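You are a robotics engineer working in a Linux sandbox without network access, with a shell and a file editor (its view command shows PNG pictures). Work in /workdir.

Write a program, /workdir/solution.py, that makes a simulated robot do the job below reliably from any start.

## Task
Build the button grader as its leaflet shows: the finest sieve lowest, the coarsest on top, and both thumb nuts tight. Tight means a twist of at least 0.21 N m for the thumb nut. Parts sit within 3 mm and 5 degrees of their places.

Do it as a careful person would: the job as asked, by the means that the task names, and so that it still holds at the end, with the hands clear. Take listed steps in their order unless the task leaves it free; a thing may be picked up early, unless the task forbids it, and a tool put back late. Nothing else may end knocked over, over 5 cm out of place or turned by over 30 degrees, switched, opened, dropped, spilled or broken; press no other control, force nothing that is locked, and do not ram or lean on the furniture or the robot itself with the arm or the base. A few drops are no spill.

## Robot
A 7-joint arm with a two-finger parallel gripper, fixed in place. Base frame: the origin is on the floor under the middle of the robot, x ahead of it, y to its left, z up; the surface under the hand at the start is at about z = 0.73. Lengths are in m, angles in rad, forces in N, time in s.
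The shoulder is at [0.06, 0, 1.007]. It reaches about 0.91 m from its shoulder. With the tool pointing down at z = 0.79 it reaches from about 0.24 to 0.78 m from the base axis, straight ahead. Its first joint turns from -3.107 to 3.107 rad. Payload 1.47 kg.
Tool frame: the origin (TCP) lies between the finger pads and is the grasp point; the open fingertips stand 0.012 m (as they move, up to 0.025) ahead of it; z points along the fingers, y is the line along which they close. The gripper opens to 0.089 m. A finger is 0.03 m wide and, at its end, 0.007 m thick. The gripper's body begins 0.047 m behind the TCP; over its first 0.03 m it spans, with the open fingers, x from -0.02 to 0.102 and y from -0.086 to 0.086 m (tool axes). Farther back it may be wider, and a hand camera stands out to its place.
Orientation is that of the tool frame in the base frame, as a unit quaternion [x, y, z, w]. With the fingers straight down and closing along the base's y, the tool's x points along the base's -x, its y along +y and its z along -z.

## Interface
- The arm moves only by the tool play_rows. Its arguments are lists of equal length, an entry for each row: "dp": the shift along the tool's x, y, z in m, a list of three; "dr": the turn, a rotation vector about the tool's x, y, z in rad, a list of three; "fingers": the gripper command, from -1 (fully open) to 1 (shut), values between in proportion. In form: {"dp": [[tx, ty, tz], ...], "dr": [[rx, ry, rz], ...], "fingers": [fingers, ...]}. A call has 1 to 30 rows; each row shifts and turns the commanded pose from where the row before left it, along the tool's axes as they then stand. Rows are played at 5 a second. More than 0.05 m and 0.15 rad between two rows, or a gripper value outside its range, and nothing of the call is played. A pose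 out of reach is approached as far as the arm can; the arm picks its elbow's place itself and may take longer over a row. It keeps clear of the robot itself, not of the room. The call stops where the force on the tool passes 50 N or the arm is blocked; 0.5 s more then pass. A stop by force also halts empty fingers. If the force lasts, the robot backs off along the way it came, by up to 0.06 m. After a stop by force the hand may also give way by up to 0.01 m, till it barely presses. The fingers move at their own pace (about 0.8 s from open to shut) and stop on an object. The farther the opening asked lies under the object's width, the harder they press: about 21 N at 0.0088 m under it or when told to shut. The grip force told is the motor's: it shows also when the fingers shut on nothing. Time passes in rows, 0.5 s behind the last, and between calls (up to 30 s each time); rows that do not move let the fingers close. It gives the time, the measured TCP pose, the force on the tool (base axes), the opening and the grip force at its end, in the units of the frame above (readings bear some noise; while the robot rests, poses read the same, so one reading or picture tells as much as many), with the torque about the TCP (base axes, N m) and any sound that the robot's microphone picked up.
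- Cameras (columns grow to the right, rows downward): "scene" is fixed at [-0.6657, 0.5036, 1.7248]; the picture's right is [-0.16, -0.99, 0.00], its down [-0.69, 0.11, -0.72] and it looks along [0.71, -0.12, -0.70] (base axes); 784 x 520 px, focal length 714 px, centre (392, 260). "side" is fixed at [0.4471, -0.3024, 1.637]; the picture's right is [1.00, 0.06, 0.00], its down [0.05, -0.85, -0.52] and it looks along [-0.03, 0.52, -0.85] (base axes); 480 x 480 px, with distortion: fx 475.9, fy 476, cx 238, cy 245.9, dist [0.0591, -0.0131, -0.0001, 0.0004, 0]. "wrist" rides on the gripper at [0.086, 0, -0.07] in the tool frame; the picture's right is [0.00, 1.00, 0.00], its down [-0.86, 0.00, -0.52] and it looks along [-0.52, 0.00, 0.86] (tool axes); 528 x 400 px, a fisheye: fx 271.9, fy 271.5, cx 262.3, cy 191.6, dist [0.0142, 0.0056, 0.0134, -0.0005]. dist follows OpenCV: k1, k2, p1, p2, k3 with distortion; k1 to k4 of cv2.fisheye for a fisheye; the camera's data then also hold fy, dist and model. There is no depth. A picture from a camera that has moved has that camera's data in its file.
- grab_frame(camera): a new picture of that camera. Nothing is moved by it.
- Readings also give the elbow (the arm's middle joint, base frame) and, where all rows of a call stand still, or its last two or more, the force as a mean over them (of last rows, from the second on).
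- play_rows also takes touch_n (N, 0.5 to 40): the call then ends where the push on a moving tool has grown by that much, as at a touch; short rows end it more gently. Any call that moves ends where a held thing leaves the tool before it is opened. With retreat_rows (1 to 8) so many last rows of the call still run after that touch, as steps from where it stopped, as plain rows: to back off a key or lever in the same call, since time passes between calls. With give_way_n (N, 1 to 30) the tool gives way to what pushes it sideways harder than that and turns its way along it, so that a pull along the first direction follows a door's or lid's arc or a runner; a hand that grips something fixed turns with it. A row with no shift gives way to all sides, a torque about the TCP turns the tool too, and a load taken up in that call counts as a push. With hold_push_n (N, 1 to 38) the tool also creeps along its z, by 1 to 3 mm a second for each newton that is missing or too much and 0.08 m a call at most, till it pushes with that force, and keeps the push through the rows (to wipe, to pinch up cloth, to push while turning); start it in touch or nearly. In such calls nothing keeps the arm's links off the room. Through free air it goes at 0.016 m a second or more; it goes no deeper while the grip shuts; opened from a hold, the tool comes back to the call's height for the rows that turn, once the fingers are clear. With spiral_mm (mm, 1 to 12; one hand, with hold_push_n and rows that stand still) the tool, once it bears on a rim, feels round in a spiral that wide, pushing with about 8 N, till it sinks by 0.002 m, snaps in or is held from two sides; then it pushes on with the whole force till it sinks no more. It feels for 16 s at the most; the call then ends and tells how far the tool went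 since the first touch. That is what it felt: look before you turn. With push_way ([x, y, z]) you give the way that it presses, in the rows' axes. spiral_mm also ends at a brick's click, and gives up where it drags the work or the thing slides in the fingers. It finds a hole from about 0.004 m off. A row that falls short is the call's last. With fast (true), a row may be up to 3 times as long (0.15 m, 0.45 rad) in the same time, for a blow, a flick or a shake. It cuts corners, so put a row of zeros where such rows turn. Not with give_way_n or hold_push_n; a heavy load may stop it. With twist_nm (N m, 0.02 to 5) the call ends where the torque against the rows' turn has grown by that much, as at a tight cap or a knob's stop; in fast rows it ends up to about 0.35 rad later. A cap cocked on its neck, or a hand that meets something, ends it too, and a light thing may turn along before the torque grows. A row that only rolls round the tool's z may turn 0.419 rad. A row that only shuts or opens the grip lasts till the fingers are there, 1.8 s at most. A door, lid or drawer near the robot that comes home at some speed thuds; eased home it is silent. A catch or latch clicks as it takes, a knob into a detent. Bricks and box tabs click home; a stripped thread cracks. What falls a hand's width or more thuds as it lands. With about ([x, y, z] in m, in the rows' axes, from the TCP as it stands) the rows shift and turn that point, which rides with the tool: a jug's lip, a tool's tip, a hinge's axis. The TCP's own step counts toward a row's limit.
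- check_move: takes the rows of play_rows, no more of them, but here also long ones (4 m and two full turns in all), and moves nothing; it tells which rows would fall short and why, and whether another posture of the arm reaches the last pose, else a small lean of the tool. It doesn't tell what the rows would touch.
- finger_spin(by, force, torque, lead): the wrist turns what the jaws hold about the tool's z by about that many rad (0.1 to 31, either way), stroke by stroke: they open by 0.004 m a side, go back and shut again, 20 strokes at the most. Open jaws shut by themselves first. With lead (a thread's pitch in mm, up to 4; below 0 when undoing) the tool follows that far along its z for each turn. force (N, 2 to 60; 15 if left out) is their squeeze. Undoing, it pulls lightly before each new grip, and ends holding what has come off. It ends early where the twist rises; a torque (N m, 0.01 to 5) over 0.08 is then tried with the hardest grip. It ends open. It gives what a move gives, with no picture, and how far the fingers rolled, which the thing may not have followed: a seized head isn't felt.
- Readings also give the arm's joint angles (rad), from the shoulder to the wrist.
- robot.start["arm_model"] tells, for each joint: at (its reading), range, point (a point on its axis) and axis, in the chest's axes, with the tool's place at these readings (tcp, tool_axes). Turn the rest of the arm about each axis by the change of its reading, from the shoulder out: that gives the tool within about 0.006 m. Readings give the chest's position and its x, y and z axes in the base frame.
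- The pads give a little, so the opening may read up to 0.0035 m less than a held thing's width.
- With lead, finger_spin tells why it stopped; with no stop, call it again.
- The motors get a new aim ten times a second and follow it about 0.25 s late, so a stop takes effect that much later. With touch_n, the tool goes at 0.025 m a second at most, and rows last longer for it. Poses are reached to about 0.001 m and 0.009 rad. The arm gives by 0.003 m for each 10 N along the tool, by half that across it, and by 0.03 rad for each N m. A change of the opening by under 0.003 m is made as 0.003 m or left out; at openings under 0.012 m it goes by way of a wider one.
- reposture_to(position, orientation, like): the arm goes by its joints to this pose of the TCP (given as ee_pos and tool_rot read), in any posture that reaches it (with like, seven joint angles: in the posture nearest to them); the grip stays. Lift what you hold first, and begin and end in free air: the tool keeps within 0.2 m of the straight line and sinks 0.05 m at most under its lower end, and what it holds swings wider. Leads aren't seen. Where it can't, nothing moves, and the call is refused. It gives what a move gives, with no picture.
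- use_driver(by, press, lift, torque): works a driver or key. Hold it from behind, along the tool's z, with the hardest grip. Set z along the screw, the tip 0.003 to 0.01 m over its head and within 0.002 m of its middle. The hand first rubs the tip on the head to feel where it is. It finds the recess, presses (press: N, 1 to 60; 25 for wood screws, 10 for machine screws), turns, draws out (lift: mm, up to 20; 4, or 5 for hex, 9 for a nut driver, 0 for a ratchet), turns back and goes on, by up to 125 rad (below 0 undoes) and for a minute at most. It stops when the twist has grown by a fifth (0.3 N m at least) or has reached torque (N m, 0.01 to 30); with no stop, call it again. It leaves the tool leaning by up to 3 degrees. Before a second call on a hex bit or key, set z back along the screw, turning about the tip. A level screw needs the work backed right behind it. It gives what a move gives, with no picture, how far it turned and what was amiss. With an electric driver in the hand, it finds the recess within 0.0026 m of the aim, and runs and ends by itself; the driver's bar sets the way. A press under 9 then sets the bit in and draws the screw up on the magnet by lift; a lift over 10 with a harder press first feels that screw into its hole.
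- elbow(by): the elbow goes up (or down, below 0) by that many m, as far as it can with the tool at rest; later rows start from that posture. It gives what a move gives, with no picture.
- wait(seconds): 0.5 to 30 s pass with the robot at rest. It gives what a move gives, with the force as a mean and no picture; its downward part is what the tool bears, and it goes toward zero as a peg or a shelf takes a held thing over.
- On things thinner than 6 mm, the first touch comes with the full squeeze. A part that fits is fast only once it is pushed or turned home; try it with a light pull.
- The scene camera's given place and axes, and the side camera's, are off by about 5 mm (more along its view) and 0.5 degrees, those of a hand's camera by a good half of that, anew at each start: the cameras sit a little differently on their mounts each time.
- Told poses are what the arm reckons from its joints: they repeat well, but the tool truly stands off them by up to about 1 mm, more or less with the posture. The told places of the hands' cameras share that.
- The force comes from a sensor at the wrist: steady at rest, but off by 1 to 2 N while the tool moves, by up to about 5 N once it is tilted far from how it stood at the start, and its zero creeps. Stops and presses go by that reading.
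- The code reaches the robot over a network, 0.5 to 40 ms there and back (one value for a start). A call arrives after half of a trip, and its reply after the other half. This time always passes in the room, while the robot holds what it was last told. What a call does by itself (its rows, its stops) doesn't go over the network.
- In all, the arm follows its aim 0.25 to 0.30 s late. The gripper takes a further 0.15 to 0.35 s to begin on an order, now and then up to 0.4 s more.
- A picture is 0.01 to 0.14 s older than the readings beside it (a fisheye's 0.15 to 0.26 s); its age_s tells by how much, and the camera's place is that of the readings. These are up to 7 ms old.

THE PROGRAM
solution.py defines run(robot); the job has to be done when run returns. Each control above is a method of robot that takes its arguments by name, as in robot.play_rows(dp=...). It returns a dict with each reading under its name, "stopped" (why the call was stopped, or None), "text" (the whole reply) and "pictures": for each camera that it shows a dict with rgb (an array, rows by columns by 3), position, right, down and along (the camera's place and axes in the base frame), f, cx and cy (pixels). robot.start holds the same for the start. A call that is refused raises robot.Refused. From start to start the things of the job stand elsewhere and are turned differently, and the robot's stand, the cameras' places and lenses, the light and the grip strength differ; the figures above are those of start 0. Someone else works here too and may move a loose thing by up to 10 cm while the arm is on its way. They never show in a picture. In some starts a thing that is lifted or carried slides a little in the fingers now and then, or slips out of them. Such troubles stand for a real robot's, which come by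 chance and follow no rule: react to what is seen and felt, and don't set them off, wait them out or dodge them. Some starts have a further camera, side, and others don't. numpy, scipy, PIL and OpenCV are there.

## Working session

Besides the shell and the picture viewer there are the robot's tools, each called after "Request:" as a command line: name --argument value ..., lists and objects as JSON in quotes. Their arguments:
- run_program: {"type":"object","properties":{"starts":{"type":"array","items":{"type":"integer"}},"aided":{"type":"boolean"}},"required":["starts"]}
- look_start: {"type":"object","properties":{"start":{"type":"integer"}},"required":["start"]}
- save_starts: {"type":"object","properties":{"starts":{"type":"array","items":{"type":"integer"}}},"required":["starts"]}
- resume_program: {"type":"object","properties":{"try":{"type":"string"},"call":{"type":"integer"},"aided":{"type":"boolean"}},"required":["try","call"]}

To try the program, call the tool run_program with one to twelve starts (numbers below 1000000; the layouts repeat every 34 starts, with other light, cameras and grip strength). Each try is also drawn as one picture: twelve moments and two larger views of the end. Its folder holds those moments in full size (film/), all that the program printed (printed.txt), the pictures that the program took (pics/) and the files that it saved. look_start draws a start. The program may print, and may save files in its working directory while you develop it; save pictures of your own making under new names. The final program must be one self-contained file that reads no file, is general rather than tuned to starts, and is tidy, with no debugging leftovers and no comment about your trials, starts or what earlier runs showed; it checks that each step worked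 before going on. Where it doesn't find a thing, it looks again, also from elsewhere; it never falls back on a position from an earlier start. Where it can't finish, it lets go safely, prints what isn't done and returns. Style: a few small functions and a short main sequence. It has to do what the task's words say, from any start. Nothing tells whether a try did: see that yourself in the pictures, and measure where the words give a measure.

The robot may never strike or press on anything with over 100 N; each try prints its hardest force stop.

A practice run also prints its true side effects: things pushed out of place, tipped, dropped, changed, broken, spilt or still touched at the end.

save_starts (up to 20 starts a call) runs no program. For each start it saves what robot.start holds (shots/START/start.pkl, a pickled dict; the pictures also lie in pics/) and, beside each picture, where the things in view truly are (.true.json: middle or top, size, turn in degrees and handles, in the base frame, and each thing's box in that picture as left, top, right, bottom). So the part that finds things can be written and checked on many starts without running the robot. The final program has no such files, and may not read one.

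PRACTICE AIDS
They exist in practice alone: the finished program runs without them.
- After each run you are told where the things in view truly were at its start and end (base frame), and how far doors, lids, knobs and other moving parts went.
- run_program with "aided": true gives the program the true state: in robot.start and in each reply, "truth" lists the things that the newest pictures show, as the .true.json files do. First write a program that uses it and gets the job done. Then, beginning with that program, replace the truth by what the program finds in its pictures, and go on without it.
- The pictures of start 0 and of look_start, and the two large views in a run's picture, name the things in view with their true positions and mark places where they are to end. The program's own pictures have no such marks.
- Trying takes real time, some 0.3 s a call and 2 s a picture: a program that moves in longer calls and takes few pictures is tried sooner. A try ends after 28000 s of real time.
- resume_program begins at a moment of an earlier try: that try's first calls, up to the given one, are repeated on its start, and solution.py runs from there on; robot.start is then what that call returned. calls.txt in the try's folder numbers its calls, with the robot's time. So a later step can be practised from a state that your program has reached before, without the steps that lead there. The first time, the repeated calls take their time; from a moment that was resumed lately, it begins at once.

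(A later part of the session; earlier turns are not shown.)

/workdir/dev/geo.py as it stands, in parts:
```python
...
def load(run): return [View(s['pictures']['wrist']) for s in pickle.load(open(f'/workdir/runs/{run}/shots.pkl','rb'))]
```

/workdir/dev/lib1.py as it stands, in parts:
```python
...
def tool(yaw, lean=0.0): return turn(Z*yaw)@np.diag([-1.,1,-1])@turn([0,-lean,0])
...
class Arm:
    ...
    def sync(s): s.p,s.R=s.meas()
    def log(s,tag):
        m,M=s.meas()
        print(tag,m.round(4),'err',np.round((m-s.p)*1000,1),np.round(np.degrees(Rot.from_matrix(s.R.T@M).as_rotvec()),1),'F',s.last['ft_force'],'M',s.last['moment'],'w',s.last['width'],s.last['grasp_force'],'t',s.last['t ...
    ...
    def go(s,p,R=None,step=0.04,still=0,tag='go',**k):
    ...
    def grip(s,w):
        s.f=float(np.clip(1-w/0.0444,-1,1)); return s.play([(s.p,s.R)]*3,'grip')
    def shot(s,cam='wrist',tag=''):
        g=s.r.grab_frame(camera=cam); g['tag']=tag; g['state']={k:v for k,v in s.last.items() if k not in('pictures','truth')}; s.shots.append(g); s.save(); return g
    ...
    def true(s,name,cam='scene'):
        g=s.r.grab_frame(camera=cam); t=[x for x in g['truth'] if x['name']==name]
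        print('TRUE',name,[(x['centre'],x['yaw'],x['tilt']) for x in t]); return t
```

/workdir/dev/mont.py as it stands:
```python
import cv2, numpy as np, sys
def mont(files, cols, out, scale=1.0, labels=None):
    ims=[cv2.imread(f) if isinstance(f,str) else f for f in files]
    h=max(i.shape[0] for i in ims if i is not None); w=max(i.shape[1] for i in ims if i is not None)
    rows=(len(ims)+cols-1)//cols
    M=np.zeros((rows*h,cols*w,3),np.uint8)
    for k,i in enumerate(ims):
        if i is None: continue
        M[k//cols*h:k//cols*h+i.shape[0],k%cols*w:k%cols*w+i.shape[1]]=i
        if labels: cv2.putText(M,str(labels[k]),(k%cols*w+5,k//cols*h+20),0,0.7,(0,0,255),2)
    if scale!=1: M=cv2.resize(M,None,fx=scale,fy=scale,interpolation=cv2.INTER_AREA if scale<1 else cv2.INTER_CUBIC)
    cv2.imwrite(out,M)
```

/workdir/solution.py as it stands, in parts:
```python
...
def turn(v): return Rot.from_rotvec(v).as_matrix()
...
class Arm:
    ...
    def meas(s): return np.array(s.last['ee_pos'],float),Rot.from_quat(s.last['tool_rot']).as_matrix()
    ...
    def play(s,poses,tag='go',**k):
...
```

View /workdir/runs/006_start0/film.png

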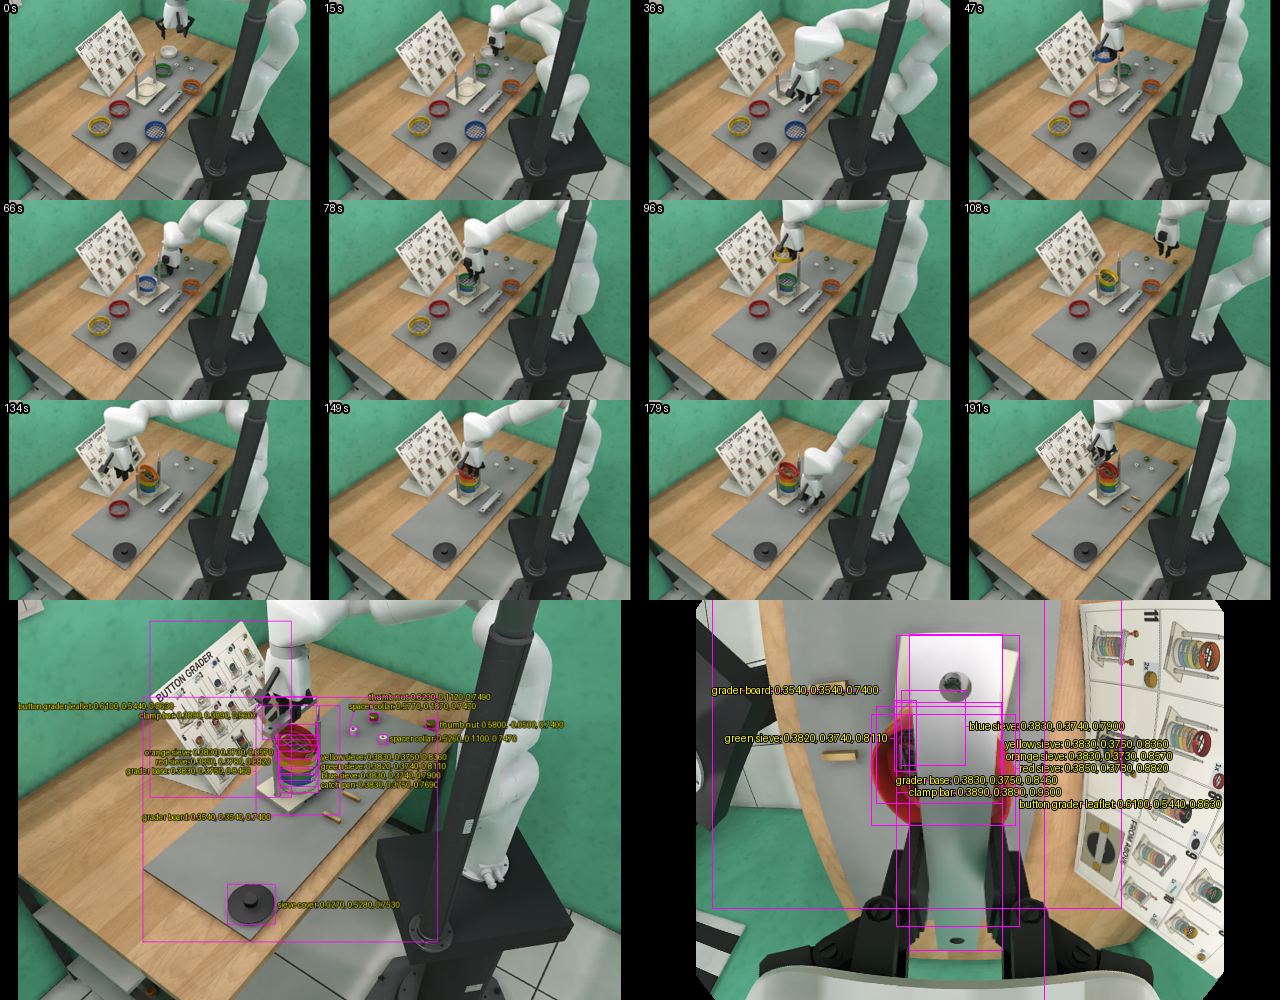

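```bash
cd /workdir; python3 - <<'E'
import pickle
S=pickle.load(open('runs/006_start0/shots.pkl','rb'))
for i,s in enumerate(S):
    print(i,s['tag'],s['state']['time_s'],[(x['centre'],x['yaw'],x['tilt']) for x in s['truth'] if x['name']=='grader base'],end=' | ')
E
echo; awk '{ if ($0 ~ / t (5[0-9]|6[0-9]|7[0-3])\./) print }' runs/006_start0/printed.txt | cut -c1-150
cd dev; python3 -c "
import pickle,cv2
from mont import *
S=pickle.load(open('../runs/006_start0/shots.pkl','rb'))
ims=[S[i]['pictures']['wrist']['rgb'][:,:,::-1] for i in [0,2,3,4,8,9]]
mont(ims,3,'a.png',1.2)
"
```

```text
0 pre 10.9 [([0.389, 0.389, 0.846], -45.0, 0)] | 1 held0 15.4 [([0.389, 0.389, 0.846], -45.0, 0)] | 2 held 16.7 [([0.389, 0.389, 0.846], -45.0, 0)] | 3 over 24.7 [([0.383, 0.375, 0.846], -53.0, 0)] | 4 after 29.5 [([0.383, 0.375, 0.846], -53.0, 0)] | 5 pre 38.0 [([0.383, 0.375, 0.846], -53.0, 0)] | 6 held0 42.2 [([0.383, 0.375, 0.846], -53.0, 0)] | 7 held 43.6 [([0.383, 0.375, 0.846], -53.0, 0)] | 8 over 49.2 [([0.383, 0.375, 0.846], -53.0, 0)] | 9 after 53.8 [([0.383, 0.375, 0.846], -53.0, 0)] | 10 pre 62.2 [([0.383, 0.375, 0.846], -53.0, 0)] | 11 held0 66.5 [([0.383, 0.375, 0.846], -53.0, 0)] | 12 held 67.8 [([0.383, 0.375, 0.846], -53.0, 0)] | 13 over 72.7 [([0.383, 0.375, 0.846], -53.0, 0)] | 14 after 77.7 [([0.383, 0.375, 0.846], -53.0, 0)] | 15 pre 85.9 [([0.383, 0.375, 0.846], -53.0, 0)] | 16 held0 90.4 [([0.383, 0.375, 0.846], -53.0, 0)] | 17 held 91.8 [([0.383, 0.375, 0.846], -53.0, 0)] | 18 over 97.6 [([0.383, 0.375, 0.846], -53.0, 0)] | 19 after 102.1 [([0.383, 0.375, 0.846], -53.0, 0)] | 20 pre 110.2 [([0.383, 0.375, 0.846], -53.0, 0)] | 21 held0 114.7 [([0.383, 0.375, 0.846], -53.0, 0)] | 22 held 116.0 [([0.383, 0.375, 0.846], -53.0, 0)] | 23 over 122.6 [([0.383, 0.375, 0.846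], -53.0, 0)] | 24 after 127.3 [([0.383, 0.375, 0.846], -53.0, 0)] | 25 pre 135.3 [([0.383, 0.375, 0.846], -53.0, 0)] | 26 held0 139.6 [([0.383, 0.375, 0.846], -53.0, 0)] | 27 held 141.0 [([0.383, 0.375, 0.846], -53.0, 0)] | 28 over 145.5 [([0.383, 0.375, 0.846], -53.0, 0)] | 29 after 150.2 [([0.383, 0.375, 0.846], -53.0, 0)] | 30 pre 157.0 [([0.383, 0.375, 0.846], -53.0, 0)] | 31 held 162.7 [([0.383, 0.375, 0.846], -53.0, 0)] | 32 over 168.0 [([0.383, 0.375, 0.846], -53.0, 0)] | 33 after 173.4 [([0.383, 0.375, 0.846], -53.0, 0)] | 34 pre 176.8 [([0.383, 0.375, 0.846], -53.0, 0)] | 35 held 182.9 [([0.383, 0.375, 0.846], -53.0, 0)] | 36 over 189.0 [([0.383, 0.375, 0.846], -53.0, 0)] | 37 seat 190.5 [([0.383, 0.375, 0.846], -53.0, 0)] | 
seat [0.3554 0.3543 0.8242] err [ 0.8 -0.3 17.2] [-0.4 -0.2  0.2] F [0.6, 0.4, -0.2] M [-0.07, 0.07, 0.02] w 0.0055 19.5 t 50.9 stopped in row 5: the 
grip [0.3552 0.3539 0.8243] err [-0.2 -0.4  0.1] [0.4 0.3 0. ] F [0.6, 0.2, 0.1] M [-0.03, 0.09, 0.0] w 0.0248 0.0 t 52.6  {'mean force': [0.43, 0.14,
go [0.356  0.3539 0.8639] err [ 0.6 -0.4 -0.3] [0.4 0.2 0.1] F [0.2, 0.0, 0.2] M [-0.01, 0.03, 0.0] w 0.0248 0.0 t 53.8  
go [0.3562 0.3541 0.9996] err [ 0.8 -0.2 -0.4] [0.3 0.2 0.1] F [0.2, 0.0, -0.6] M [0.02, 0.03, 0.0] w 0.0248 0.0 t 55.2  
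go [0.5041 0.2415 0.9993] err [ 1.4 -0.2 -0.7] [-0.5 -0.4  0. ] F [0.1, 0.5, -0.3] M [-0.06, 0.01, 0.01] w 0.0248 0.1 t 60.3  
go [0.5025 0.2409 0.8289] err [-0.2 -0.8 -1.1] [-0.5 -0.4  0. ] F [0.4, -0.2, -0.2] M [0.03, 0.05, 0.01] w 0.0248 0.0 t 62.2  
go [0.5024 0.2408 0.7754] err [-0.3 -0.9 -0.6] [-0.4 -0.4  0. ] F [0.6, -0.1, -0.2] M [0.02, 0.08, 0.01] w 0.0248 0.0 t 64.9  
grip [0.5025 0.2408 0.7754] err [-0.2 -0.9 -0.6] [-0.4 -0.4  0. ] F [0.3, 0.3, -0.4] M [-0.02, 0.04, 0.01] w 0.0055 20.2 t 66.5  {'mean force': [0.48,
go [0.5027 0.2403 0.8291] err [-0.  -1.4 -0.9] [-0.5 -0.4  0. ] F [0.3, 0.0, -0.8] M [-0.02, 0.05, 0.02] w 0.0055 20.2 t 67.8  {'mean force': [0.08, 0
go [0.5035 0.2411 0.9992] err [ 0.8 -0.6 -0.8] [-0.6 -0.2  0. ] F [0.6, 0.3, -1.0] M [-0.06, 0.12, 0.01] w 0.0055 19.8 t 69.4  
go [0.3557 0.3538 1.0003] err [ 1.1 -0.8  0.3] [-0.4 -0.3  0.1] F [0.7, 0.4, -0.4] M [-0.07, 0.14, 0.02] w 0.0055 20.2 t 71.0  
go [0.3547 0.3541 0.854 ] err [ 0.1 -0.5 -0. ] [-0.5 -0.3  0. ] F [0.3, 0.5, -0.5] M [-0.08, 0.05, 0.01] w 0.0055 19.6 t 72.7  {'mean force': [0.6, 0.
```

View /workdir/dev/a.png

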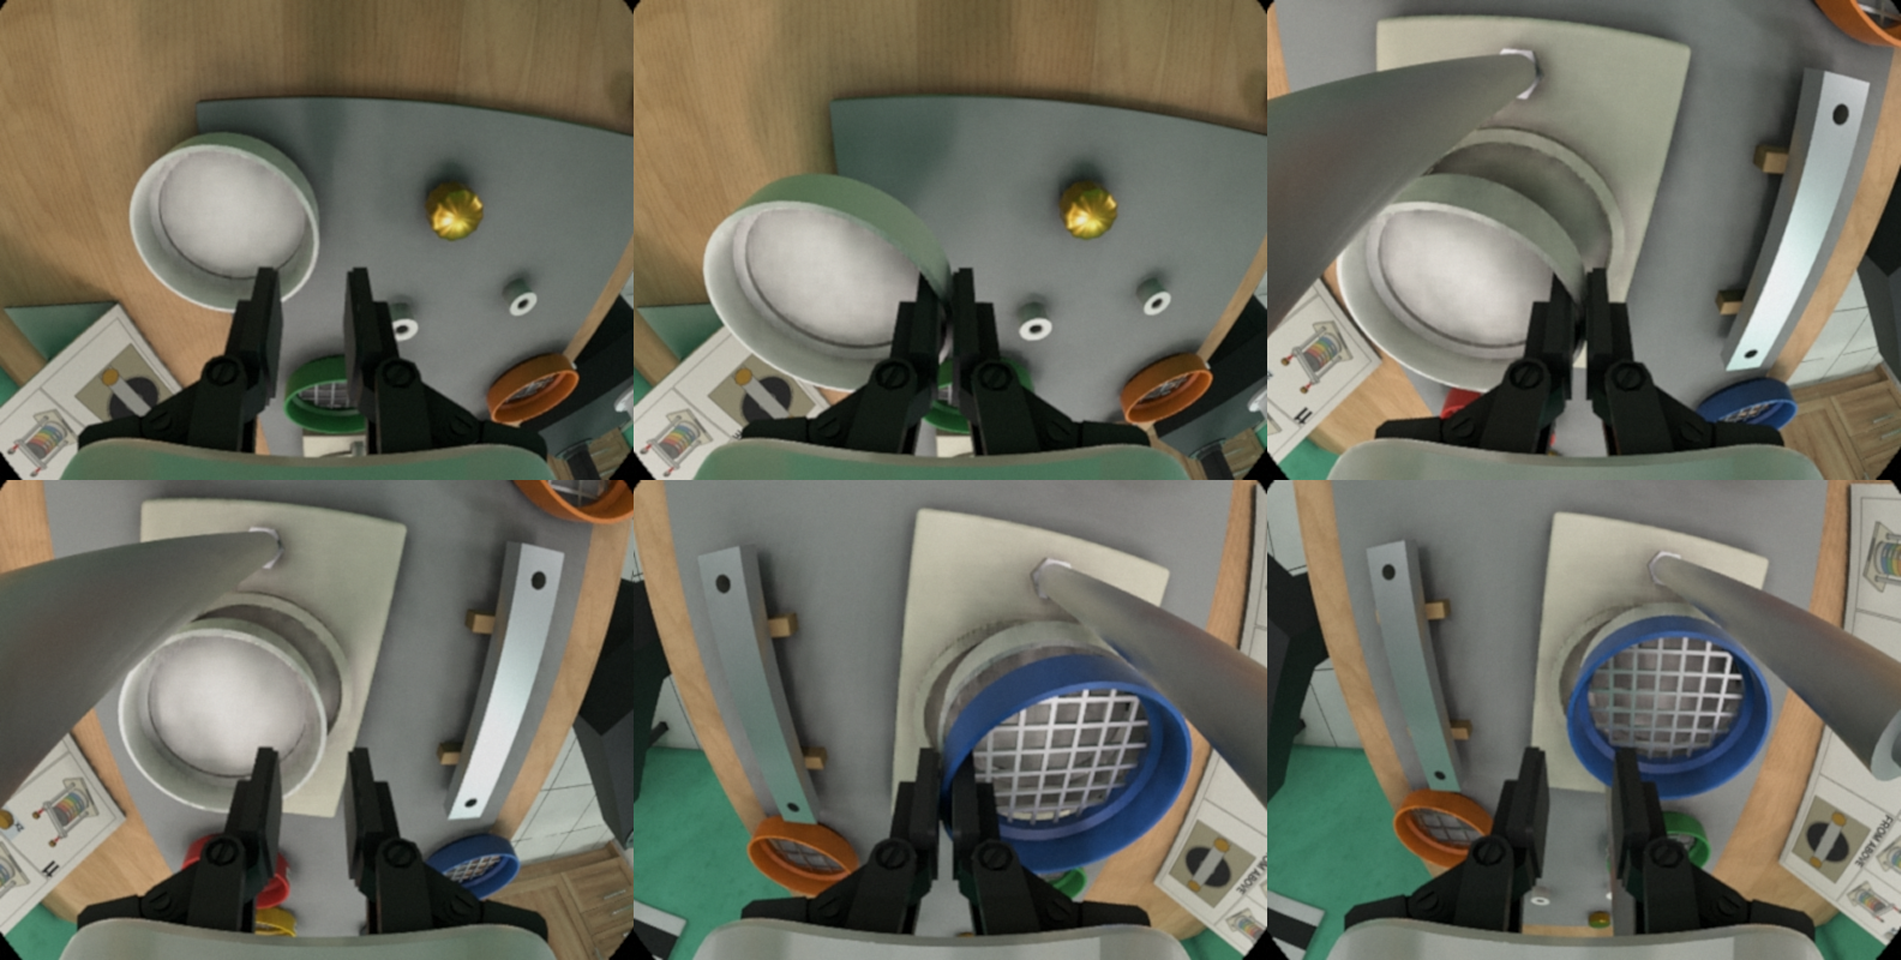

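```bash
cd /workdir; cat dev/lib1.py > solution.py; cat >> solution.py <<'E'
def run(robot):
    A=Arm(robot); T={x['name']:x for x in robot.start['truth']}
    B=np.array([0.3889,0.3889,0]); a=d2r(-45); ex=np.array([np.cos(a),np.sin(a),0]); ey=np.cross(Z,ex)
    H=1.01
    A.grip(0.025); A.go([0.4,0.25,1.02],tool(a))
    def up(): A.go(A.p*[1,1,0]+Z*H)
    for k,name in enumerate(['catch pan','blue sieve','green sieve','yellow sieve','orange sieve','red sieve']):
        c=np.array(T[name]['centre'])*[1,1,0]; g=c-ey*0.0478
        R=tool(a) if c@ex<0.05 else tool(a+np.pi)
        up(); A.go(g+Z*H,R); A.go(g+Z*0.83,still=1); A.shot(tag='pre')
        A.go(g+Z*(0.767-0.016+0.025),touch_n=5,step=0.01); A.grip(0); A.shot(tag='held0')
        A.go(g+Z*0.83,still=2); A.shot(tag='held'); A.true(name,'wrist')
        up(); q=B-ey*0.0478; A.go(q+Z*H)
        zs=0.753+0.022*k+0.028+0.009
        A.go(q+Z*(zs+0.02),still=2); A.shot(tag='over'); A.true(name,'wrist')
        A.go(q+Z*(zs-0.005),touch_n=4,step=0.003,tag='seat'); print('expected',zs)
        if A.p[2]>zs+0.003:
            A.go(A.p,still=2,hold_push_n=5,spiral_mm=3,tag='spiral')
        A.grip(0.025); A.go(A.p+Z*0.04,still=1); A.shot(tag='after'); A.true(name,'wrist')
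    for n in range(3):
        up(); A.grip(0.05); c=np.array(A.true('sieve cover')[0]['centre'])*[1,1,0]
        A.go(c+Z*1.0,tool(a)); A.go(c+Z*0.83,still=1); A.shot(tag='pre'); A.go(c+Z*(0.753+0.0245),touch_n=5,step=0.01); A.grip(0)
        A.go(c+Z*0.83,still=2); A.shot(tag='held'); up(); A.go(B+Z*H,tool(a-np.pi/2))
        if A.last['width']>0.02: break
    A.go(B+Z*0.945,still=2); A.shot(tag='over')
    A.go(B+Z*0.915,touch_n=4,step=0.003,tag='seat'); A.grip(0.05); A.go(A.p+Z*0.08,still=1); A.shot(tag='after'); A.true('sieve cover','wrist')
    c=B-ey*0.155
    A.go(c+Z*1.0,tool(a)); A.go(c+Z*0.83,still=1); A.shot(tag='pre'); A.go(c+Z*(0.753+0.0248),touch_n=5,step=0.01); A.grip(0)
    A.go(c+Z*0.83,still=2); A.shot(tag='held'); A.go(c+Z*0.995); A.go(B+Z*0.995); A.go(B+Z*0.985,still=2); A.shot(tag='over'); A.true('clamp bar','wrist')
    A.go(B+Z*0.93,touch_n=4,step=0.003,tag='seat'); A.shot(tag='seat'); A.true('clamp bar','wrist')
    if A.p[2]>0.96:
        A.go(A.p,still=2,hold_push_n=5,spiral_mm=3,tag='spiral'); A.go(A.p*[1,1,0]+Z*0.93,touch_n=6,step=0.003,tag='seat');A.true('clamp bar','wrist')
    A.grip(0.05); up(); A.shot(tag='after'); A.true('clamp bar','wrist')
    for name,zg in [('spacer collar',0.0245+0.003),('thumb nut',0.0245+0.005)]:
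      for x,sg in zip([x for x in robot.start['truth'] if x['name']==name][:2],(1,-1)):
        c=np.array(x['centre'])*[1,1,0]; z0=x['foot_top_z'][0]; s=B+ex*sg*0.074
        up(); A.grip(0.045); R=tool(a-np.pi/2)
        A.go(c+Z*H,R); A.go(c+Z*0.81,still=1); A.shot(tag='pre'); A.go(c+Z*(z0+zg),touch_n=5,step=0.01); A.grip(0)
        A.go(c+Z*0.83,still=2); A.shot(tag='held'); up(); A.go(s+Z*H); A.go(s+Z*(0.953+zg+0.008),still=2); A.shot(tag='over'); A.true(name,'wrist')
        A.go(s+Z*(0.92+zg),touch_n=4,step=0.003,tag='seat'); print('foot at',A.p[2]-zg); A.shot(tag='seat')
        if name=='spacer collar':
            if A.p[2]-zg>0.945:
                A.go(A.p,still=2,hold_push_n=5,spiral_mm=3,tag='spiral'); A.go(A.p*[1,1,0]+Z*0.94,touch_n=4,step=0.003,tag='seat')
            A.grip(0.045)
        else:
            for n in range(3):
                A.last=robot.finger_spin(by=20,force=15,torque=0.3,lead=1.25); A.log('spin'); A.sync(); A.true(name,'wrist')
            A.f=0
        up(); A.shot(tag='after'); A.true(name,'wrist')
E
```

```text
(no output)
```

Request:
run_program --starts '[0]' --aided true

```text
start 0: the program ran to its end; ended at 697 s after 251 calls; force stops 0; side effects: none; picture: runs/007_start0/film.png
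truly, at the start (base frame, m): catch pan middle [0.709, 0.206, 0.753], turned 129.0 degrees; blue sieve middle [0.112, 0.385, 0.753], turned -42.0 degrees; green sieve middle [0.537, 0.276, 0.753], turned -45.0 degrees; yellow sieve middle [0.18, 0.633, 0.753], turned -45.0 degrees; orange sieve middle [0.375, 0.15, 0.753], turned -41.0 degrees; red sieve middle [0.276, 0.537, 0.753], turned -45.0 degrees; sieve cover middle [0.025, 0.532, 0.753], turned 173.0 degrees; clamp bar middle [0.279, 0.279, 0.758], turned -45.0 degrees; spacer collar middle [0.526, 0.11, 0.747], turned -31.0 degrees; spacer collar middle [0.577, 0.187, 0.747], turned -44.0 degrees; thumb nut middle [0.629, 0.112, 0.749], turned -105.0 degrees; thumb nut middle [0.58, -0.05, 0.74], turned 28.0 degrees; grader base middle [0.389, 0.389, 0.846], turned -45.0 degrees; grader board middle [0.354, 0.354, 0.74], turned -45.0 degrees; button grader leaflet middle [0.61, 0.544, 0.863], turned -34.0 degrees
truly, at the end (base frame, m): catch pan middle [0.389, 0.389, 0.769], turned 125.0 degrees; blue sieve middle [0.389, 0.389, 0.79], turned -43.0 degrees; green sieve middle [0.389, 0.389, 0.811], turned -44.0 degrees; yellow sieve middle [0.389, 0.389, 0.832], turned -44.0 degrees; orange sieve middle [0.389, 0.388, 0.853], turned -42.0 degrees; red sieve middle [0.388, 0.389, 0.874], turned -45.0 degrees; sieve cover middle [0.388, 0.389, 0.895], turned 80.0 degrees; clamp bar middle [0.389, 0.389, 0.917], turned -45.0 degrees; spacer collar middle [0.441, 0.337, 0.932], turned -31.0 degrees; spacer collar middle [0.336, 0.441, 0.932], turned -44.0 degrees; thumb nut middle [0.441, 0.337, 0.95], turned 76.0 degrees; thumb nut middle [0.336, 0.441, 0.95], turned 14.0 degrees; grader base middle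 [0.389, 0.389, 0.846], turned -45.0 degrees; grader board middle [0.353, 0.354, 0.74], turned -45.0 degrees; button grader leaflet middle [0.61, 0.544, 0.863], turned -34.0 degrees
r [0.  0.  2.7] [ 0.1 -0.1 -0.1] F [-0.2, 0.3, 1.0] M [0.03, 0.05, 0.03] w 0.046 0.5 t 484.1 stopped in row 6: the force on the tool changed by as much as was asked; the commanded pose now lies on the row's line, as far along as the tool got 
grip [ 0.58   -0.049   0.7631] err [0.  1.  0.9] [-0.3  0.4 -0. ] F [0.8, 0.2, 2.6] M [0.0, 0.0, 0.01] w 0.0293 20.3 t 485.8  {'mean force': [0.41, 0.25, 2.01]}
go [ 0.5796 -0.0494  0.8298] err [-0.4  0.6 -0.2] [-0.2  0.3 -0. ] F [0.8, 0.0, -0.8] M [0.03, 0.09, 0.03] w 0.0293 20.9 t 487.1  {'mean force': [0.38, 0.15, -0.32]}
go [ 0.5791 -0.0495  1.0088] err [-0.9  0.5 -1.2] [ 0.2  0.1 -0. ] F [0.7, -0.2, -0.9] M [0.07, 0.09, 0.02] w 0.0293 21.1 t 488.8  
go [0.3376 0.4426 1.0103] err [1.  1.4 0.3] [-0.2  0.2  0.1] F [1.2, 0.2, -1.0] M [-0.01, 0.17, 0.02] w 0.0293 21.3 t 492.1  
go [0.3375 0.4425 0.9901] err [ 0.9  1.3 -0.4] [-0.   0.1 -0. ] F [0.6, -0.1, -0.5] M [0.04, 0.07, 0.03] w 0.0293 21.1 t 493.2  {'mean force': [0.6, 0.23, -1.03]}
TRUE thumb nut [([0.441, 0.337, 0.95], 76.0, 0), ([0.335, 0.441, 0.967], 29.0, 1)]
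seat [0.3383 0.4423 0.9805] err [ 1.7  1.1 31. ] [-0.1  0.2  0.1] F [2.8, 0.3, 0.5] M [0.1, 0.01, 0.01] w 0.0288 21.1 t 494.9 stopped in row 5: the force on the tool changed by as much as was asked; the commanded pose now lies on the row's line, as far along as the tool got 
foot at 0.9510000000000001
spin [0.3366 0.4414 0.9772] err [-1.7 -0.9 -3.3] [ -0.1   0.2 140.5] F [0.4, 0.4, 0.1] M [-0.04, 0.05, 0.02] w 0.0445 0.1 t 559.3  {'mean force': [0.57, 0.4, -0.11], 'fingers rolled': 18.151, 'strokes': 7}
TRUE thumb nut [([0.441, 0.337, 0.95], 76.0, 0), ([0.336, 0.441, 0.954], 70.0, 0)]
spin [0.3365 0.441  0.9741] err [-0.1 -0.4 -3.1] [ 0.4  0.5 -0.2] F [0.3, 0.0, 0.3] M [0.03, 0.02, 0.03] w 0.0445 0.0 t 620.2  {'mean force': [0.18, 0.19, 0.17], 'fingers rolled': 15.708, 'strokes': 6}
TRUE thumb nut [([0.441, 0.337, 0.95], 76.0, 0), ([0.337, 0.441, 0.951], -111.0, 0)]
spin [0.3367 0.4409 0.9722] err [ 0.2 -0.1 -1.9] [ -0.2  -0.5 -63.9] F [0.7, 0.1, -0.2] M [0.03, 0.06, 0.03] w 0.0445 0.0 t 696.6 the twist at the wrist rose to the torque asked for {'mean force': [0.53, 0.16, -0.05], 'fingers rolled': 11.222, 'strokes': 8}
TRUE thumb nut [([0.441, 0.337, 0.95], 76.0, 0), ([0.336, 0.441, 0.95], 14.0, 0)]
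go [0.3367 0.441  1.0094] err [ 0.   0.1 -0.6] [ 0. -0. -0.] F [0.6, -0.1, -0.3] M [0.03, 0.06, 0.03] w 0.0445 0.1 t 697.4  
TRUE thumb nut [([0.441, 0.337, 0.95], 76.0, 0), ([0.336, 0.441, 0.95], 14.0, 0)]
```

```bash
cd /workdir; grep -E "^(seat|foot|spi|TRUE (cl|sie))|stopped" runs/007_start0/printed.txt | sed -E 's/the force on the tool changed.*/TOUCH/; s/.mean force.: \[[^]]*\]//; s/M \[[^]]*\]//' | cut -c1-260 | head -44; cd dev; python3 -c "
import pickle,cv2
from mont import *
S=pickle.load(open('../runs/007_start0/shots.pkl','rb'))
print([(i,s['tag']) for i,s in enumerate(S) if i>29])
ims=[S[i]['pictures']['wrist']['rgb'][:,:,::-1] for i in [27,28,-26,-23,-22,-18,-17,-7,-1]]
mont(ims,3,'a.png',1.2)
"
```

```text
seat [0.3556 0.3554 0.7931] err [0.5 0.3 8.1] [-0.1 -0.1  0. ] F [-0.1, -0.3, 0.1]  w 0.0053 20.3 t 25.6 stopped in row 8: TOUCH
spiral [0.3554 0.3546 0.7929] err [-0.2 -0.8 -0.2] [ 0.4 -0.3  0.9] F [0.2, 0.5, 0.5]  w 0.0053 19.9 t 32.1 stopped in row 3: it sank and bears again, or is held from two sides; the commanded pose is now the measured one {, 'the tool went since the first touch
seat [0.355  0.3555 0.8143] err [-0.1  0.4  7.3] [0.  0.  0.3] F [0.1, -0.2, -0.2]  w 0.0055 20.3 t 58.0 stopped in row 9: TOUCH
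seat [0.3552 0.3551 0.8335] err [ 0.1 -0.   4.5] [-0.1  0.  -0.5] F [-0.3, 0.0, 0.8]  w 0.0055 20.4 t 83.2 stopped in row 9: TOUCH
seat [0.355  0.3548 0.8553] err [-0.1 -0.3  4.3] [ 0.   0.  -0.1] F [0.4, 0.5, 0.3]  w 0.0055 19.8 t 108.5 stopped in row 9: TOUCH
seat [0.3559 0.3556 0.8757] err [0.8 0.5 2.7] [0.  0.  0.2] F [0.2, 0.1, -0.1]  w 0.0055 19.5 t 134.2 stopped in row 9: TOUCH
seat [0.3545 0.3545 0.8967] err [-0.6 -0.6  1.7] [0.1 0.1 0.2] F [0.2, 0.4, 0.5]  w 0.0055 20.2 t 158.5 stopped in row 9: TOUCH
TRUE sieve cover [([0.025, 0.532, 0.753], 173.0, 0)]
seat [0.3888 0.3883 0.9166] err [-0.1 -0.6  1.6] [ 0.   0.  -0.2] F [0.3, 0.3, 0.4]  w 0.0312 21.0 t 184.5 stopped in row 10: TOUCH
TRUE sieve cover [([0.388, 0.389, 0.895], 80.0, 0)]
TRUE clamp bar [([0.389, 0.389, 0.965], -45.0, 0)]
seat [0.3887 0.3892 0.9366] err [-0.2  0.3  6.6] [-0.  -0.1  0. ] F [0.4, 0.8, -1.3]  w 0.026 21.0 t 207.7 stopped in row 19: TOUCH
TRUE clamp bar [([0.389, 0.389, 0.917], -45.0, 0)]
TRUE clamp bar [([0.389, 0.389, 0.917], -45.0, 0)]
seat [0.4412 0.3366 0.9511] err [-0.   0.   3.6] [ 0.1  0.  -0. ] F [-0.2, 0.1, 1.0]  w 0.0213 20.8 t 231.4 stopped in row 14: TOUCH
foot at 0.9236
seat [0.3365 0.4412 0.9515] err [-0.1 -0.   4. ] [-0.   0.1 -0. ] F [0.8, 0.3, 1.1]  w 0.022 21.0 t 253.9 stopped in row 14: TOUCH
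foot at 0.924
seat [0.441  0.3366 0.9806] err [-0.2  0.  31.1] [-0.  -0.3 -0. ] F [0.0, -0.2, -0.3]  w 0.03 20.6 t 275.1 stopped in row 6: TOUCH
foot at 0.9511000000000001
spin [0.4417 0.3362 0.979 ] err [ 0.7 -0.4 -1.6] [  0.3  -0.7 159.9] F [0.0, 0.4, 0.0]  w 0.0452 0.1 t 340.1  {, 'fingers rolled': 18.5, 'strokes': 7}
spin [0.4414 0.336  0.9761] err [-0.3 -0.2 -2.9] [ 0.8 -0.3  0.2] F [0.5, 0.0, 0.0]  w 0.0452 0.0 t 402.9  {, 'fingers rolled': 15.708, 'strokes': 6}
spin [0.4413 0.3362 0.9743] err [-0.1  0.2 -1.8] [  -0.4    0.3 -117.7] F [0.4, 0.2, 0.5]  w 0.0455 0.0 t 474.0  {, 'fingers rolled': 8.744, 'strokes': 8}
go [ 0.58   -0.05    0.7622] err [0.  0.  2.7] [ 0.1 -0.1 -0.1] F [-0.2, 0.3, 1.0]  w 0.046 0.5 t 484.1 stopped in row 6: TOUCH
seat [0.3383 0.4423 0.9805] err [ 1.7  1.1 31. ] [-0.1  0.2  0.1] F [2.8, 0.3, 0.5]  w 0.0288 21.1 t 494.9 stopped in row 5: TOUCH
foot at 0.9510000000000001
spin [0.3366 0.4414 0.9772] err [-1.7 -0.9 -3.3] [ -0.1   0.2 140.5] F [0.4, 0.4, 0.1]  w 0.0445 0.1 t 559.3  {, 'fingers rolled': 18.151, 'strokes': 7}
spin [0.3365 0.441  0.9741] err [-0.1 -0.4 -3.1] [ 0.4  0.5 -0.2] F [0.3, 0.0, 0.3]  w 0.0445 0.0 t 620.2  {, 'fingers rolled': 15.708, 'strokes': 6}
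spin [0.3367 0.4409 0.9722] err [ 0.2 -0.1 -1.9] [ -0.2  -0.5 -63.9] F [0.7, 0.1, -0.2]  w 0.0445 0.0 t 696.6 the twist at the wrist rose to the torque asked for {, 'fingers rolled': 11.222, 'strokes': 8}
[(30, 'pre'), (31, 'held'), (32, 'over'), (33, 'after'), (34, 'pre'), (35, 'held'), (36, 'over'), (37, 'seat'), (38, 'after'), (39, 'pre'), (40, 'held'), (41, 'over'), (42, 'seat'), (43, 'after'), (44, 'pre'), (45, 'held'), (46, 'over'), (47, 'seat'), (48, 'after'), (49, 'pre'), (50, 'held'), (51, 'over'), (52, 'seat'), (53, 'after'), (54, 'pre'), (55, 'held'), (56, 'over'), (57, 'seat'), (58, 'after')]
```

View /workdir/dev/a.png

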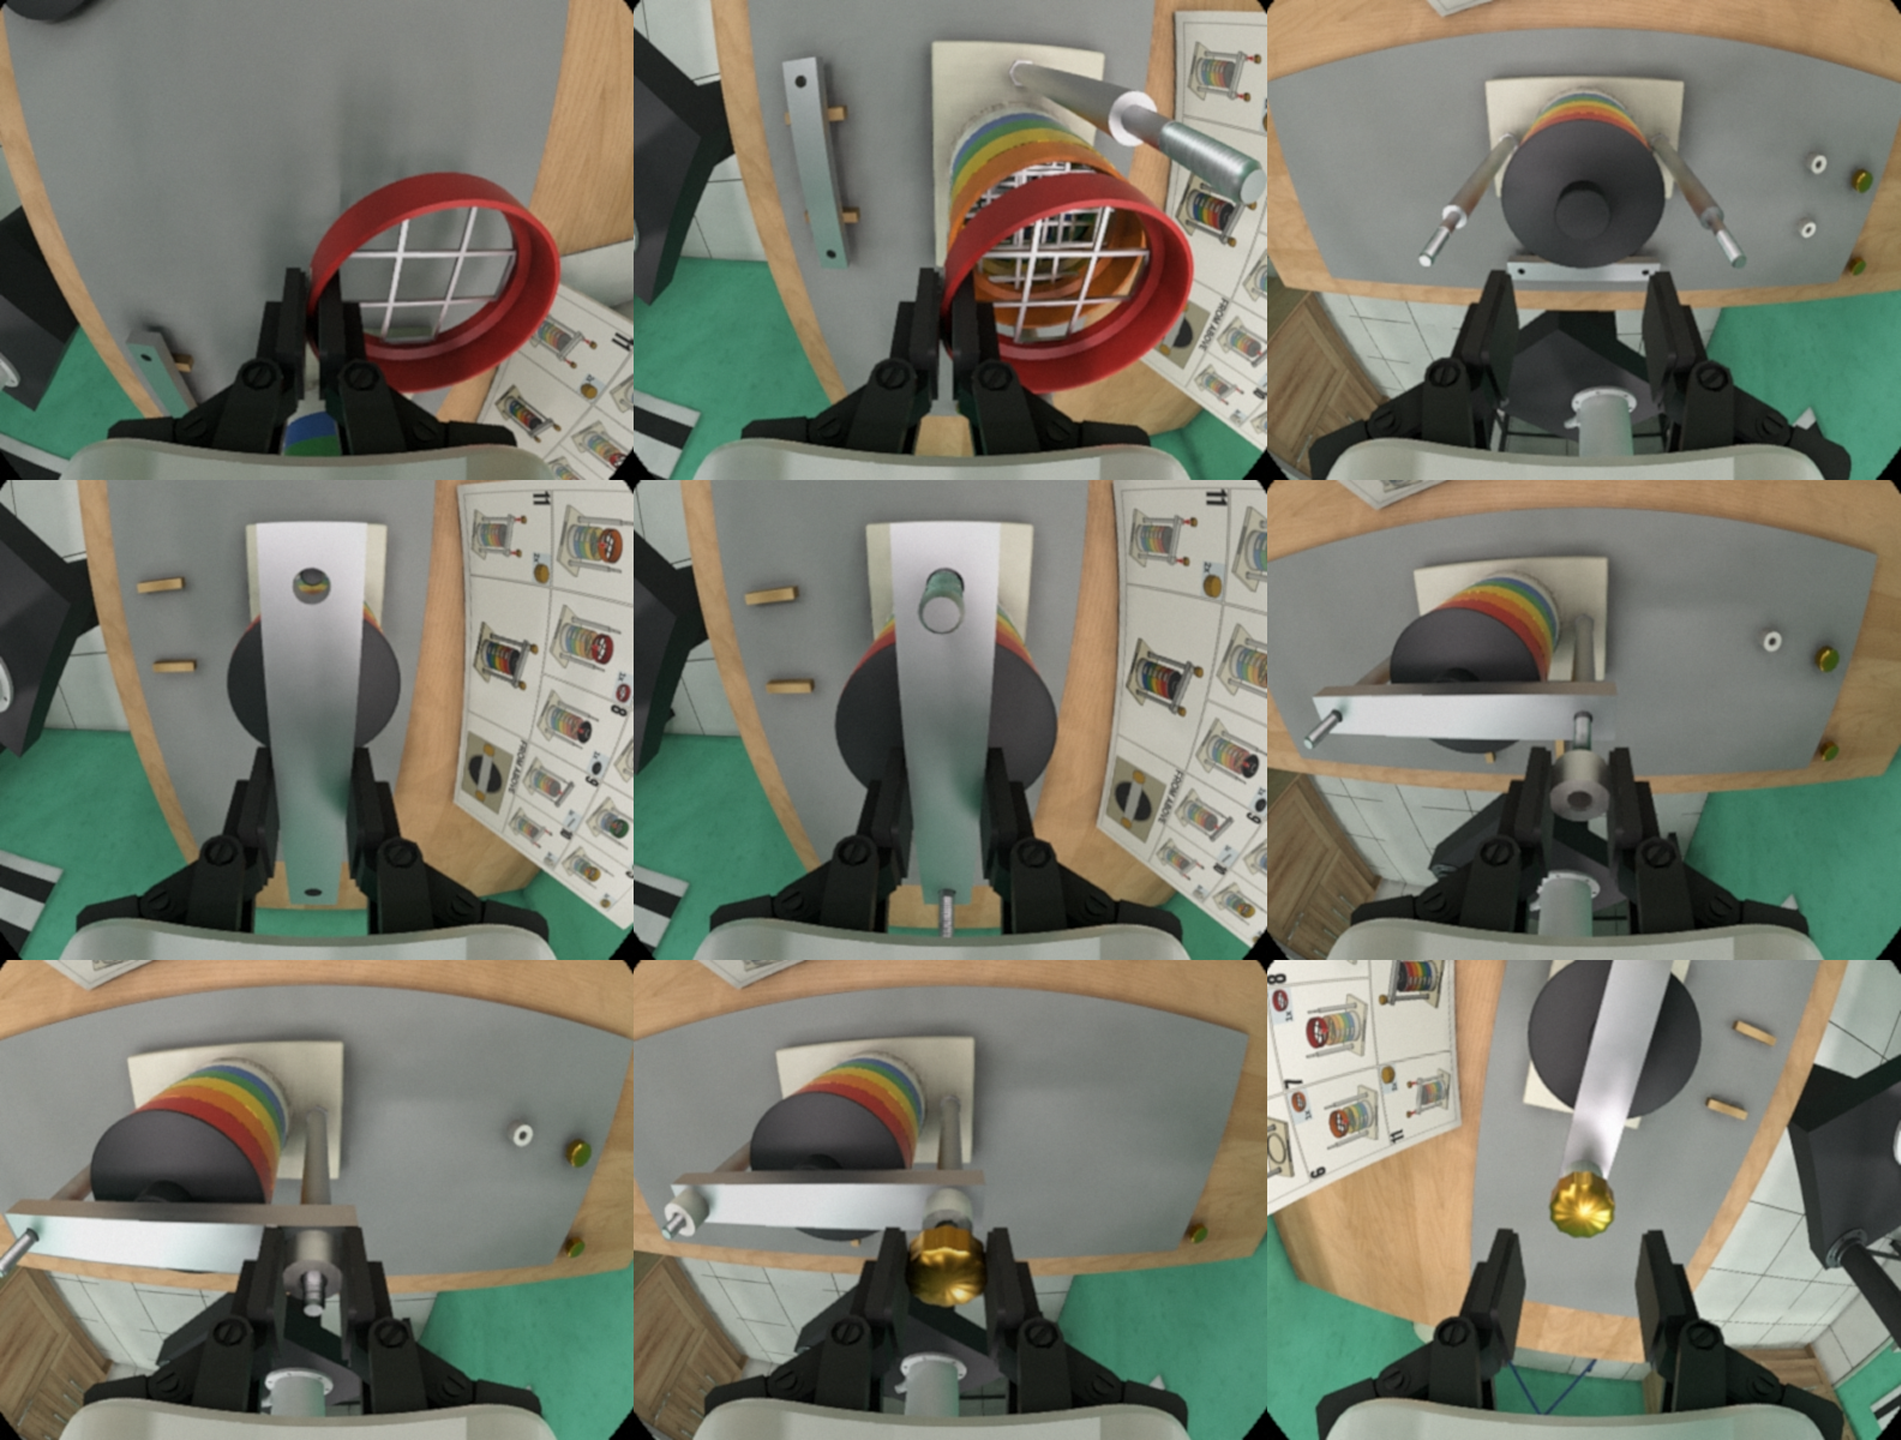

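```bash
cd /workdir; cp solution.py dev/aided1.py; python3 - <<'E'
s=open('dev/aided1.py').read()
s=s.replace("    def up():","""    def scan(p,zlow,tag,offs=(1,1.5,2,2.5,3.5),dirs=(ex,-ey)):
        for d in dirs:
            for o in offs:
                A.go(p+d*o/1000,still=2); e=(A.meas()[0]-p)*1000
                A.go(A.p*[1,1,0]+Z*zlow,touch_n=4,step=0.003); r=A.last; m=A.meas()[0]
                print('SCAN',tag,o,'off',round(e@ex,1),round(e@ey,1),'-> z',round((m[2]-zlow)*1000,1),'xy',round((m-p)@ex*1000,1),round((m-p)@ey*1000,1),'F',r['ft_force'],r['width'])
                A.go(A.p*[1,1,0]+Z*p[2])
        A.true('grader base','wrist'); A.go(p,still=1)
    def up():""")
s=s.replace("zs=0.753+0.022*k+0.028+0.009","zs=0.755+0.021*k+0.028+0.009")
s=s.replace("        A.go(q+Z*(zs-0.005),touch_n=4","        if k<2: scan(q+Z*(zs+0.012),zs-0.003,name)\n        A.go(q+Z*(zs-0.005),touch_n=4")
s=s.replace("    A.go(B+Z*0.915,","    scan(B+Z*0.93,0.9165-0.003,'cover')\n    A.go(B+Z*0.912,")
s=s.replace("    A.go(B+Z*0.93,touch_n=4,step=0.003,tag='seat'); A.shot","    scan(B+Z*0.985,0.965,'bar')\n    A.go(B+Z*0.93,touch_n=4,step=0.003,tag='seat'); A.shot")
s=s.replace("        A.go(s+Z*(0.92+zg),","        if sg==1: scan(s+Z*(0.957+zg),0.943+zg,name)\n        A.go(s+Z*(0.92+zg),")
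s=s.replace("for n in range(3):\n                A.last=robot.finger_spin(by=20,force=15,torque=0.3,lead=1.25); A.log('spin'); A.sync(); A.true(name,'wrist')","for n in range(6):\n                A.last=robot.finger_spin(by=30,force=15,torque=0.3 if sg==1 else 0.45,lead=1.25); A.log('spin'); A.sync(); A.true(name,'wrist')\n                if A.last['stopped']: break\n            print(A.last['text'])\n            A.grip(0); A.shot(tag='tight')\n            for n in range(10): A.play([(A.p,A.R@turn([0,0,0.02]))]+[(A.p,A.R@turn([0,0,0.02]))]*2,'twist')\n            A.true(name,'wrist'); A.true('grader base','wrist'); A.grip(0.045)")
open('solution.py','w').write(s)
E
```

```text
(no output)
```

Request:
run_program --starts '[0]' --aided true

```text
start 0: the program ran to its end; ended at 556 s after 464 calls; force stops 0; side effects: none; picture: runs/008_start0/film.png
truly, at the start (base frame, m): catch pan middle [0.709, 0.206, 0.753], turned 129.0 degrees; blue sieve middle [0.112, 0.385, 0.753], turned -42.0 degrees; green sieve middle [0.537, 0.276, 0.753], turned -45.0 degrees; yellow sieve middle [0.18, 0.633, 0.753], turned -45.0 degrees; orange sieve middle [0.375, 0.15, 0.753], turned -41.0 degrees; red sieve middle [0.276, 0.537, 0.753], turned -45.0 degrees; sieve cover middle [0.025, 0.532, 0.753], turned 173.0 degrees; clamp bar middle [0.279, 0.279, 0.758], turned -45.0 degrees; spacer collar middle [0.526, 0.11, 0.747], turned -31.0 degrees; spacer collar middle [0.577, 0.187, 0.747], turned -44.0 degrees; thumb nut middle [0.629, 0.112, 0.749], turned -105.0 degrees; thumb nut middle [0.58, -0.05, 0.74], turned 28.0 degrees; grader base middle [0.389, 0.389, 0.846], turned -45.0 degrees; grader board middle [0.354, 0.354, 0.74],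 turned -45.0 degrees; button grader leaflet middle [0.61, 0.544, 0.863], turned -34.0 degrees
truly, at the end (base frame, m): catch pan middle [0.388, 0.386, 0.769], turned 128.0 degrees; blue sieve middle [0.388, 0.386, 0.79], turned -44.0 degrees; green sieve middle [0.387, 0.386, 0.811], turned -47.0 degrees; yellow sieve middle [0.387, 0.386, 0.832], turned -47.0 degrees; orange sieve middle [0.388, 0.386, 0.853], turned -45.0 degrees; red sieve middle [0.274, 0.535, 0.753], turned -46.0 degrees; sieve cover middle [0.387, 0.386, 0.874], turned 77.0 degrees; clamp bar middle [0.387, 0.386, 0.917], turned -47.0 degrees; spacer collar middle [0.438, 0.331, 0.932], turned -35.0 degrees; spacer collar middle [0.338, 0.44, 0.932], turned -51.0 degrees; thumb nut middle [0.472, 0.498, 0.74], turned 80.0 degrees; thumb nut middle [0.44, 0.228, 0.749], turned 30.0 degrees; grader base middle [0.388, 0.386, 0.846], turned -47.0 degrees; grader board middle [0.354, 0.354, 0.74], turned -45.0 degrees; button grader leaflet middle [0.612, 0.548, 0.863], turned -35.0 degrees
808, -0.11, 1.175, 0.304]
elbow: [0.1339, 0.073, 1.2861]
chest position: [0.0001, 0.0001, 1.0071]
chest axes: [[1.0, 0.0, 0.0], [0.0, 1.0, 0.0], [0.0, 0.0, 1.0]]
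fingers rolled: 0.0
strokes: 0
stopped: the jaws are shut, and hold nothing
grip [0.3367 0.4413 0.9772] err [0. 0. 0.] [0. 0. 0.] F [0.5, 0.2, -0.1] M [-0.01, 0.06, 0.03] w 0.0 17.7 t 541.5  {'mean force': [0.64, 0.05, 0.17]}
twist [0.3367 0.4413 0.9772] err [0. 0. 0.] [ 0.  -0.   0.1] F [0.5, 0.4, 0.1] M [-0.03, 0.05, 0.03] w 0.0 17.3 t 542.8  {'mean force': [0.46, 0.43, 0.14]}
twist [0.3367 0.4413 0.9772] err [0. 0. 0.] [ 0.  -0.  -0.1] F [0.2, 0.4, -0.2] M [-0.03, 0.01, 0.03] w 0.0 16.8 t 543.9  {'mean force': [0.28, 0.33, 0.08]}
twist [0.3366 0.4413 0.9772] err [-0.1  0.   0. ] [ 0.  -0.   0.1] F [0.5, 0.4, -0.1] M [-0.03, 0.06, 0.02] w 0.0 17.4 t 545.0  {'mean force': [0.53, 0.29, 0.03]}
twist [0.3366 0.4413 0.9772] err [-0.1  0.   0. ] [ 0.  -0.  -0.1] F [0.4, 0.2, -0.1] M [-0.01, 0.04, 0.02] w 0.0 17.2 t 546.2  {'mean force': [0.46, 0.13, 0.06]}
twist [0.3366 0.4413 0.9772] err [-0.1  0.   0. ] [ 0.  -0.   0.1] F [0.7, -0.2, 0.1] M [0.06, 0.08, 0.03] w 0.0 16.6 t 547.3  {'mean force': [0.6, 0.01, 0.17]}
twist [0.3366 0.4413 0.9772] err [-0.1  0.   0. ] [ 0. -0. -0.] F [0.7, -0.1, 0.0] M [0.04, 0.07, 0.03] w 0.0 17.4 t 548.4  {'mean force': [0.57, -0.01, 0.18]}
twist [0.3366 0.4413 0.9772] err [-0.1  0.   0. ] [ 0.  -0.   0.2] F [0.1, 0.3, -0.2] M [-0.02, -0.01, 0.03] w 0.0 16.7 t 549.6  {'mean force': [0.14, 0.28, -0.1]}
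twist [0.3366 0.4413 0.9772] err [-0.1  0.   0. ] [ 0. -0. -0.] F [0.5, 0.3, 0.3] M [-0.03, 0.06, 0.02] w 0.0 16.6 t 550.7  {'mean force': [0.25, 0.28, 0.18]}
twist [0.3366 0.4413 0.9772] err [-0.1  0.   0. ] [ 0.  -0.  -0.2] F [0.3, 0.0, 0.1] M [0.02, 0.02, 0.02] w 0.0 16.8 t 551.9  {'mean force': [0.48, 0.12, -0.08]}
twist [0.3366 0.4413 0.9772] err [-0.1  0.   0. ] [ 0. -0. -0.] F [0.2, -0.1, 0.3] M [0.04, 0.02, 0.03] w 0.0 17.1 t 553.0  {'mean force': [0.27, -0.03, 0.24]}
TRUE thumb nut [([0.472, 0.498, 0.74], 80.0, 0), ([0.44, 0.228, 0.749], 30.0, 0)]
TRUE grader base [([0.388, 0.386, 0.846], -47.0, 0)]
grip [0.3366 0.4412 0.9769] err [-0.1 -0.1 -0.3] [ 0.  -0.  -0.1] F [0.3, 0.1, 0.2] M [0.01, 0.01, 0.03] w 0.0447 0.0 t 555.0  {'mean force': [0.29, 0.24, 0.23]}
go [0.3375 0.4408 1.0102] err [ 0.8 -0.5  0.2] [-0.   0.1 -0.1] F [0.5, -0.1, -0.3] M [0.04, 0.05, 0.03] w 0.0447 0.0 t 555.7  
TRUE thumb nut [([0.472, 0.498, 0.74], 80.0, 0), ([0.44, 0.228, 0.749], 30.0, 0)]
```

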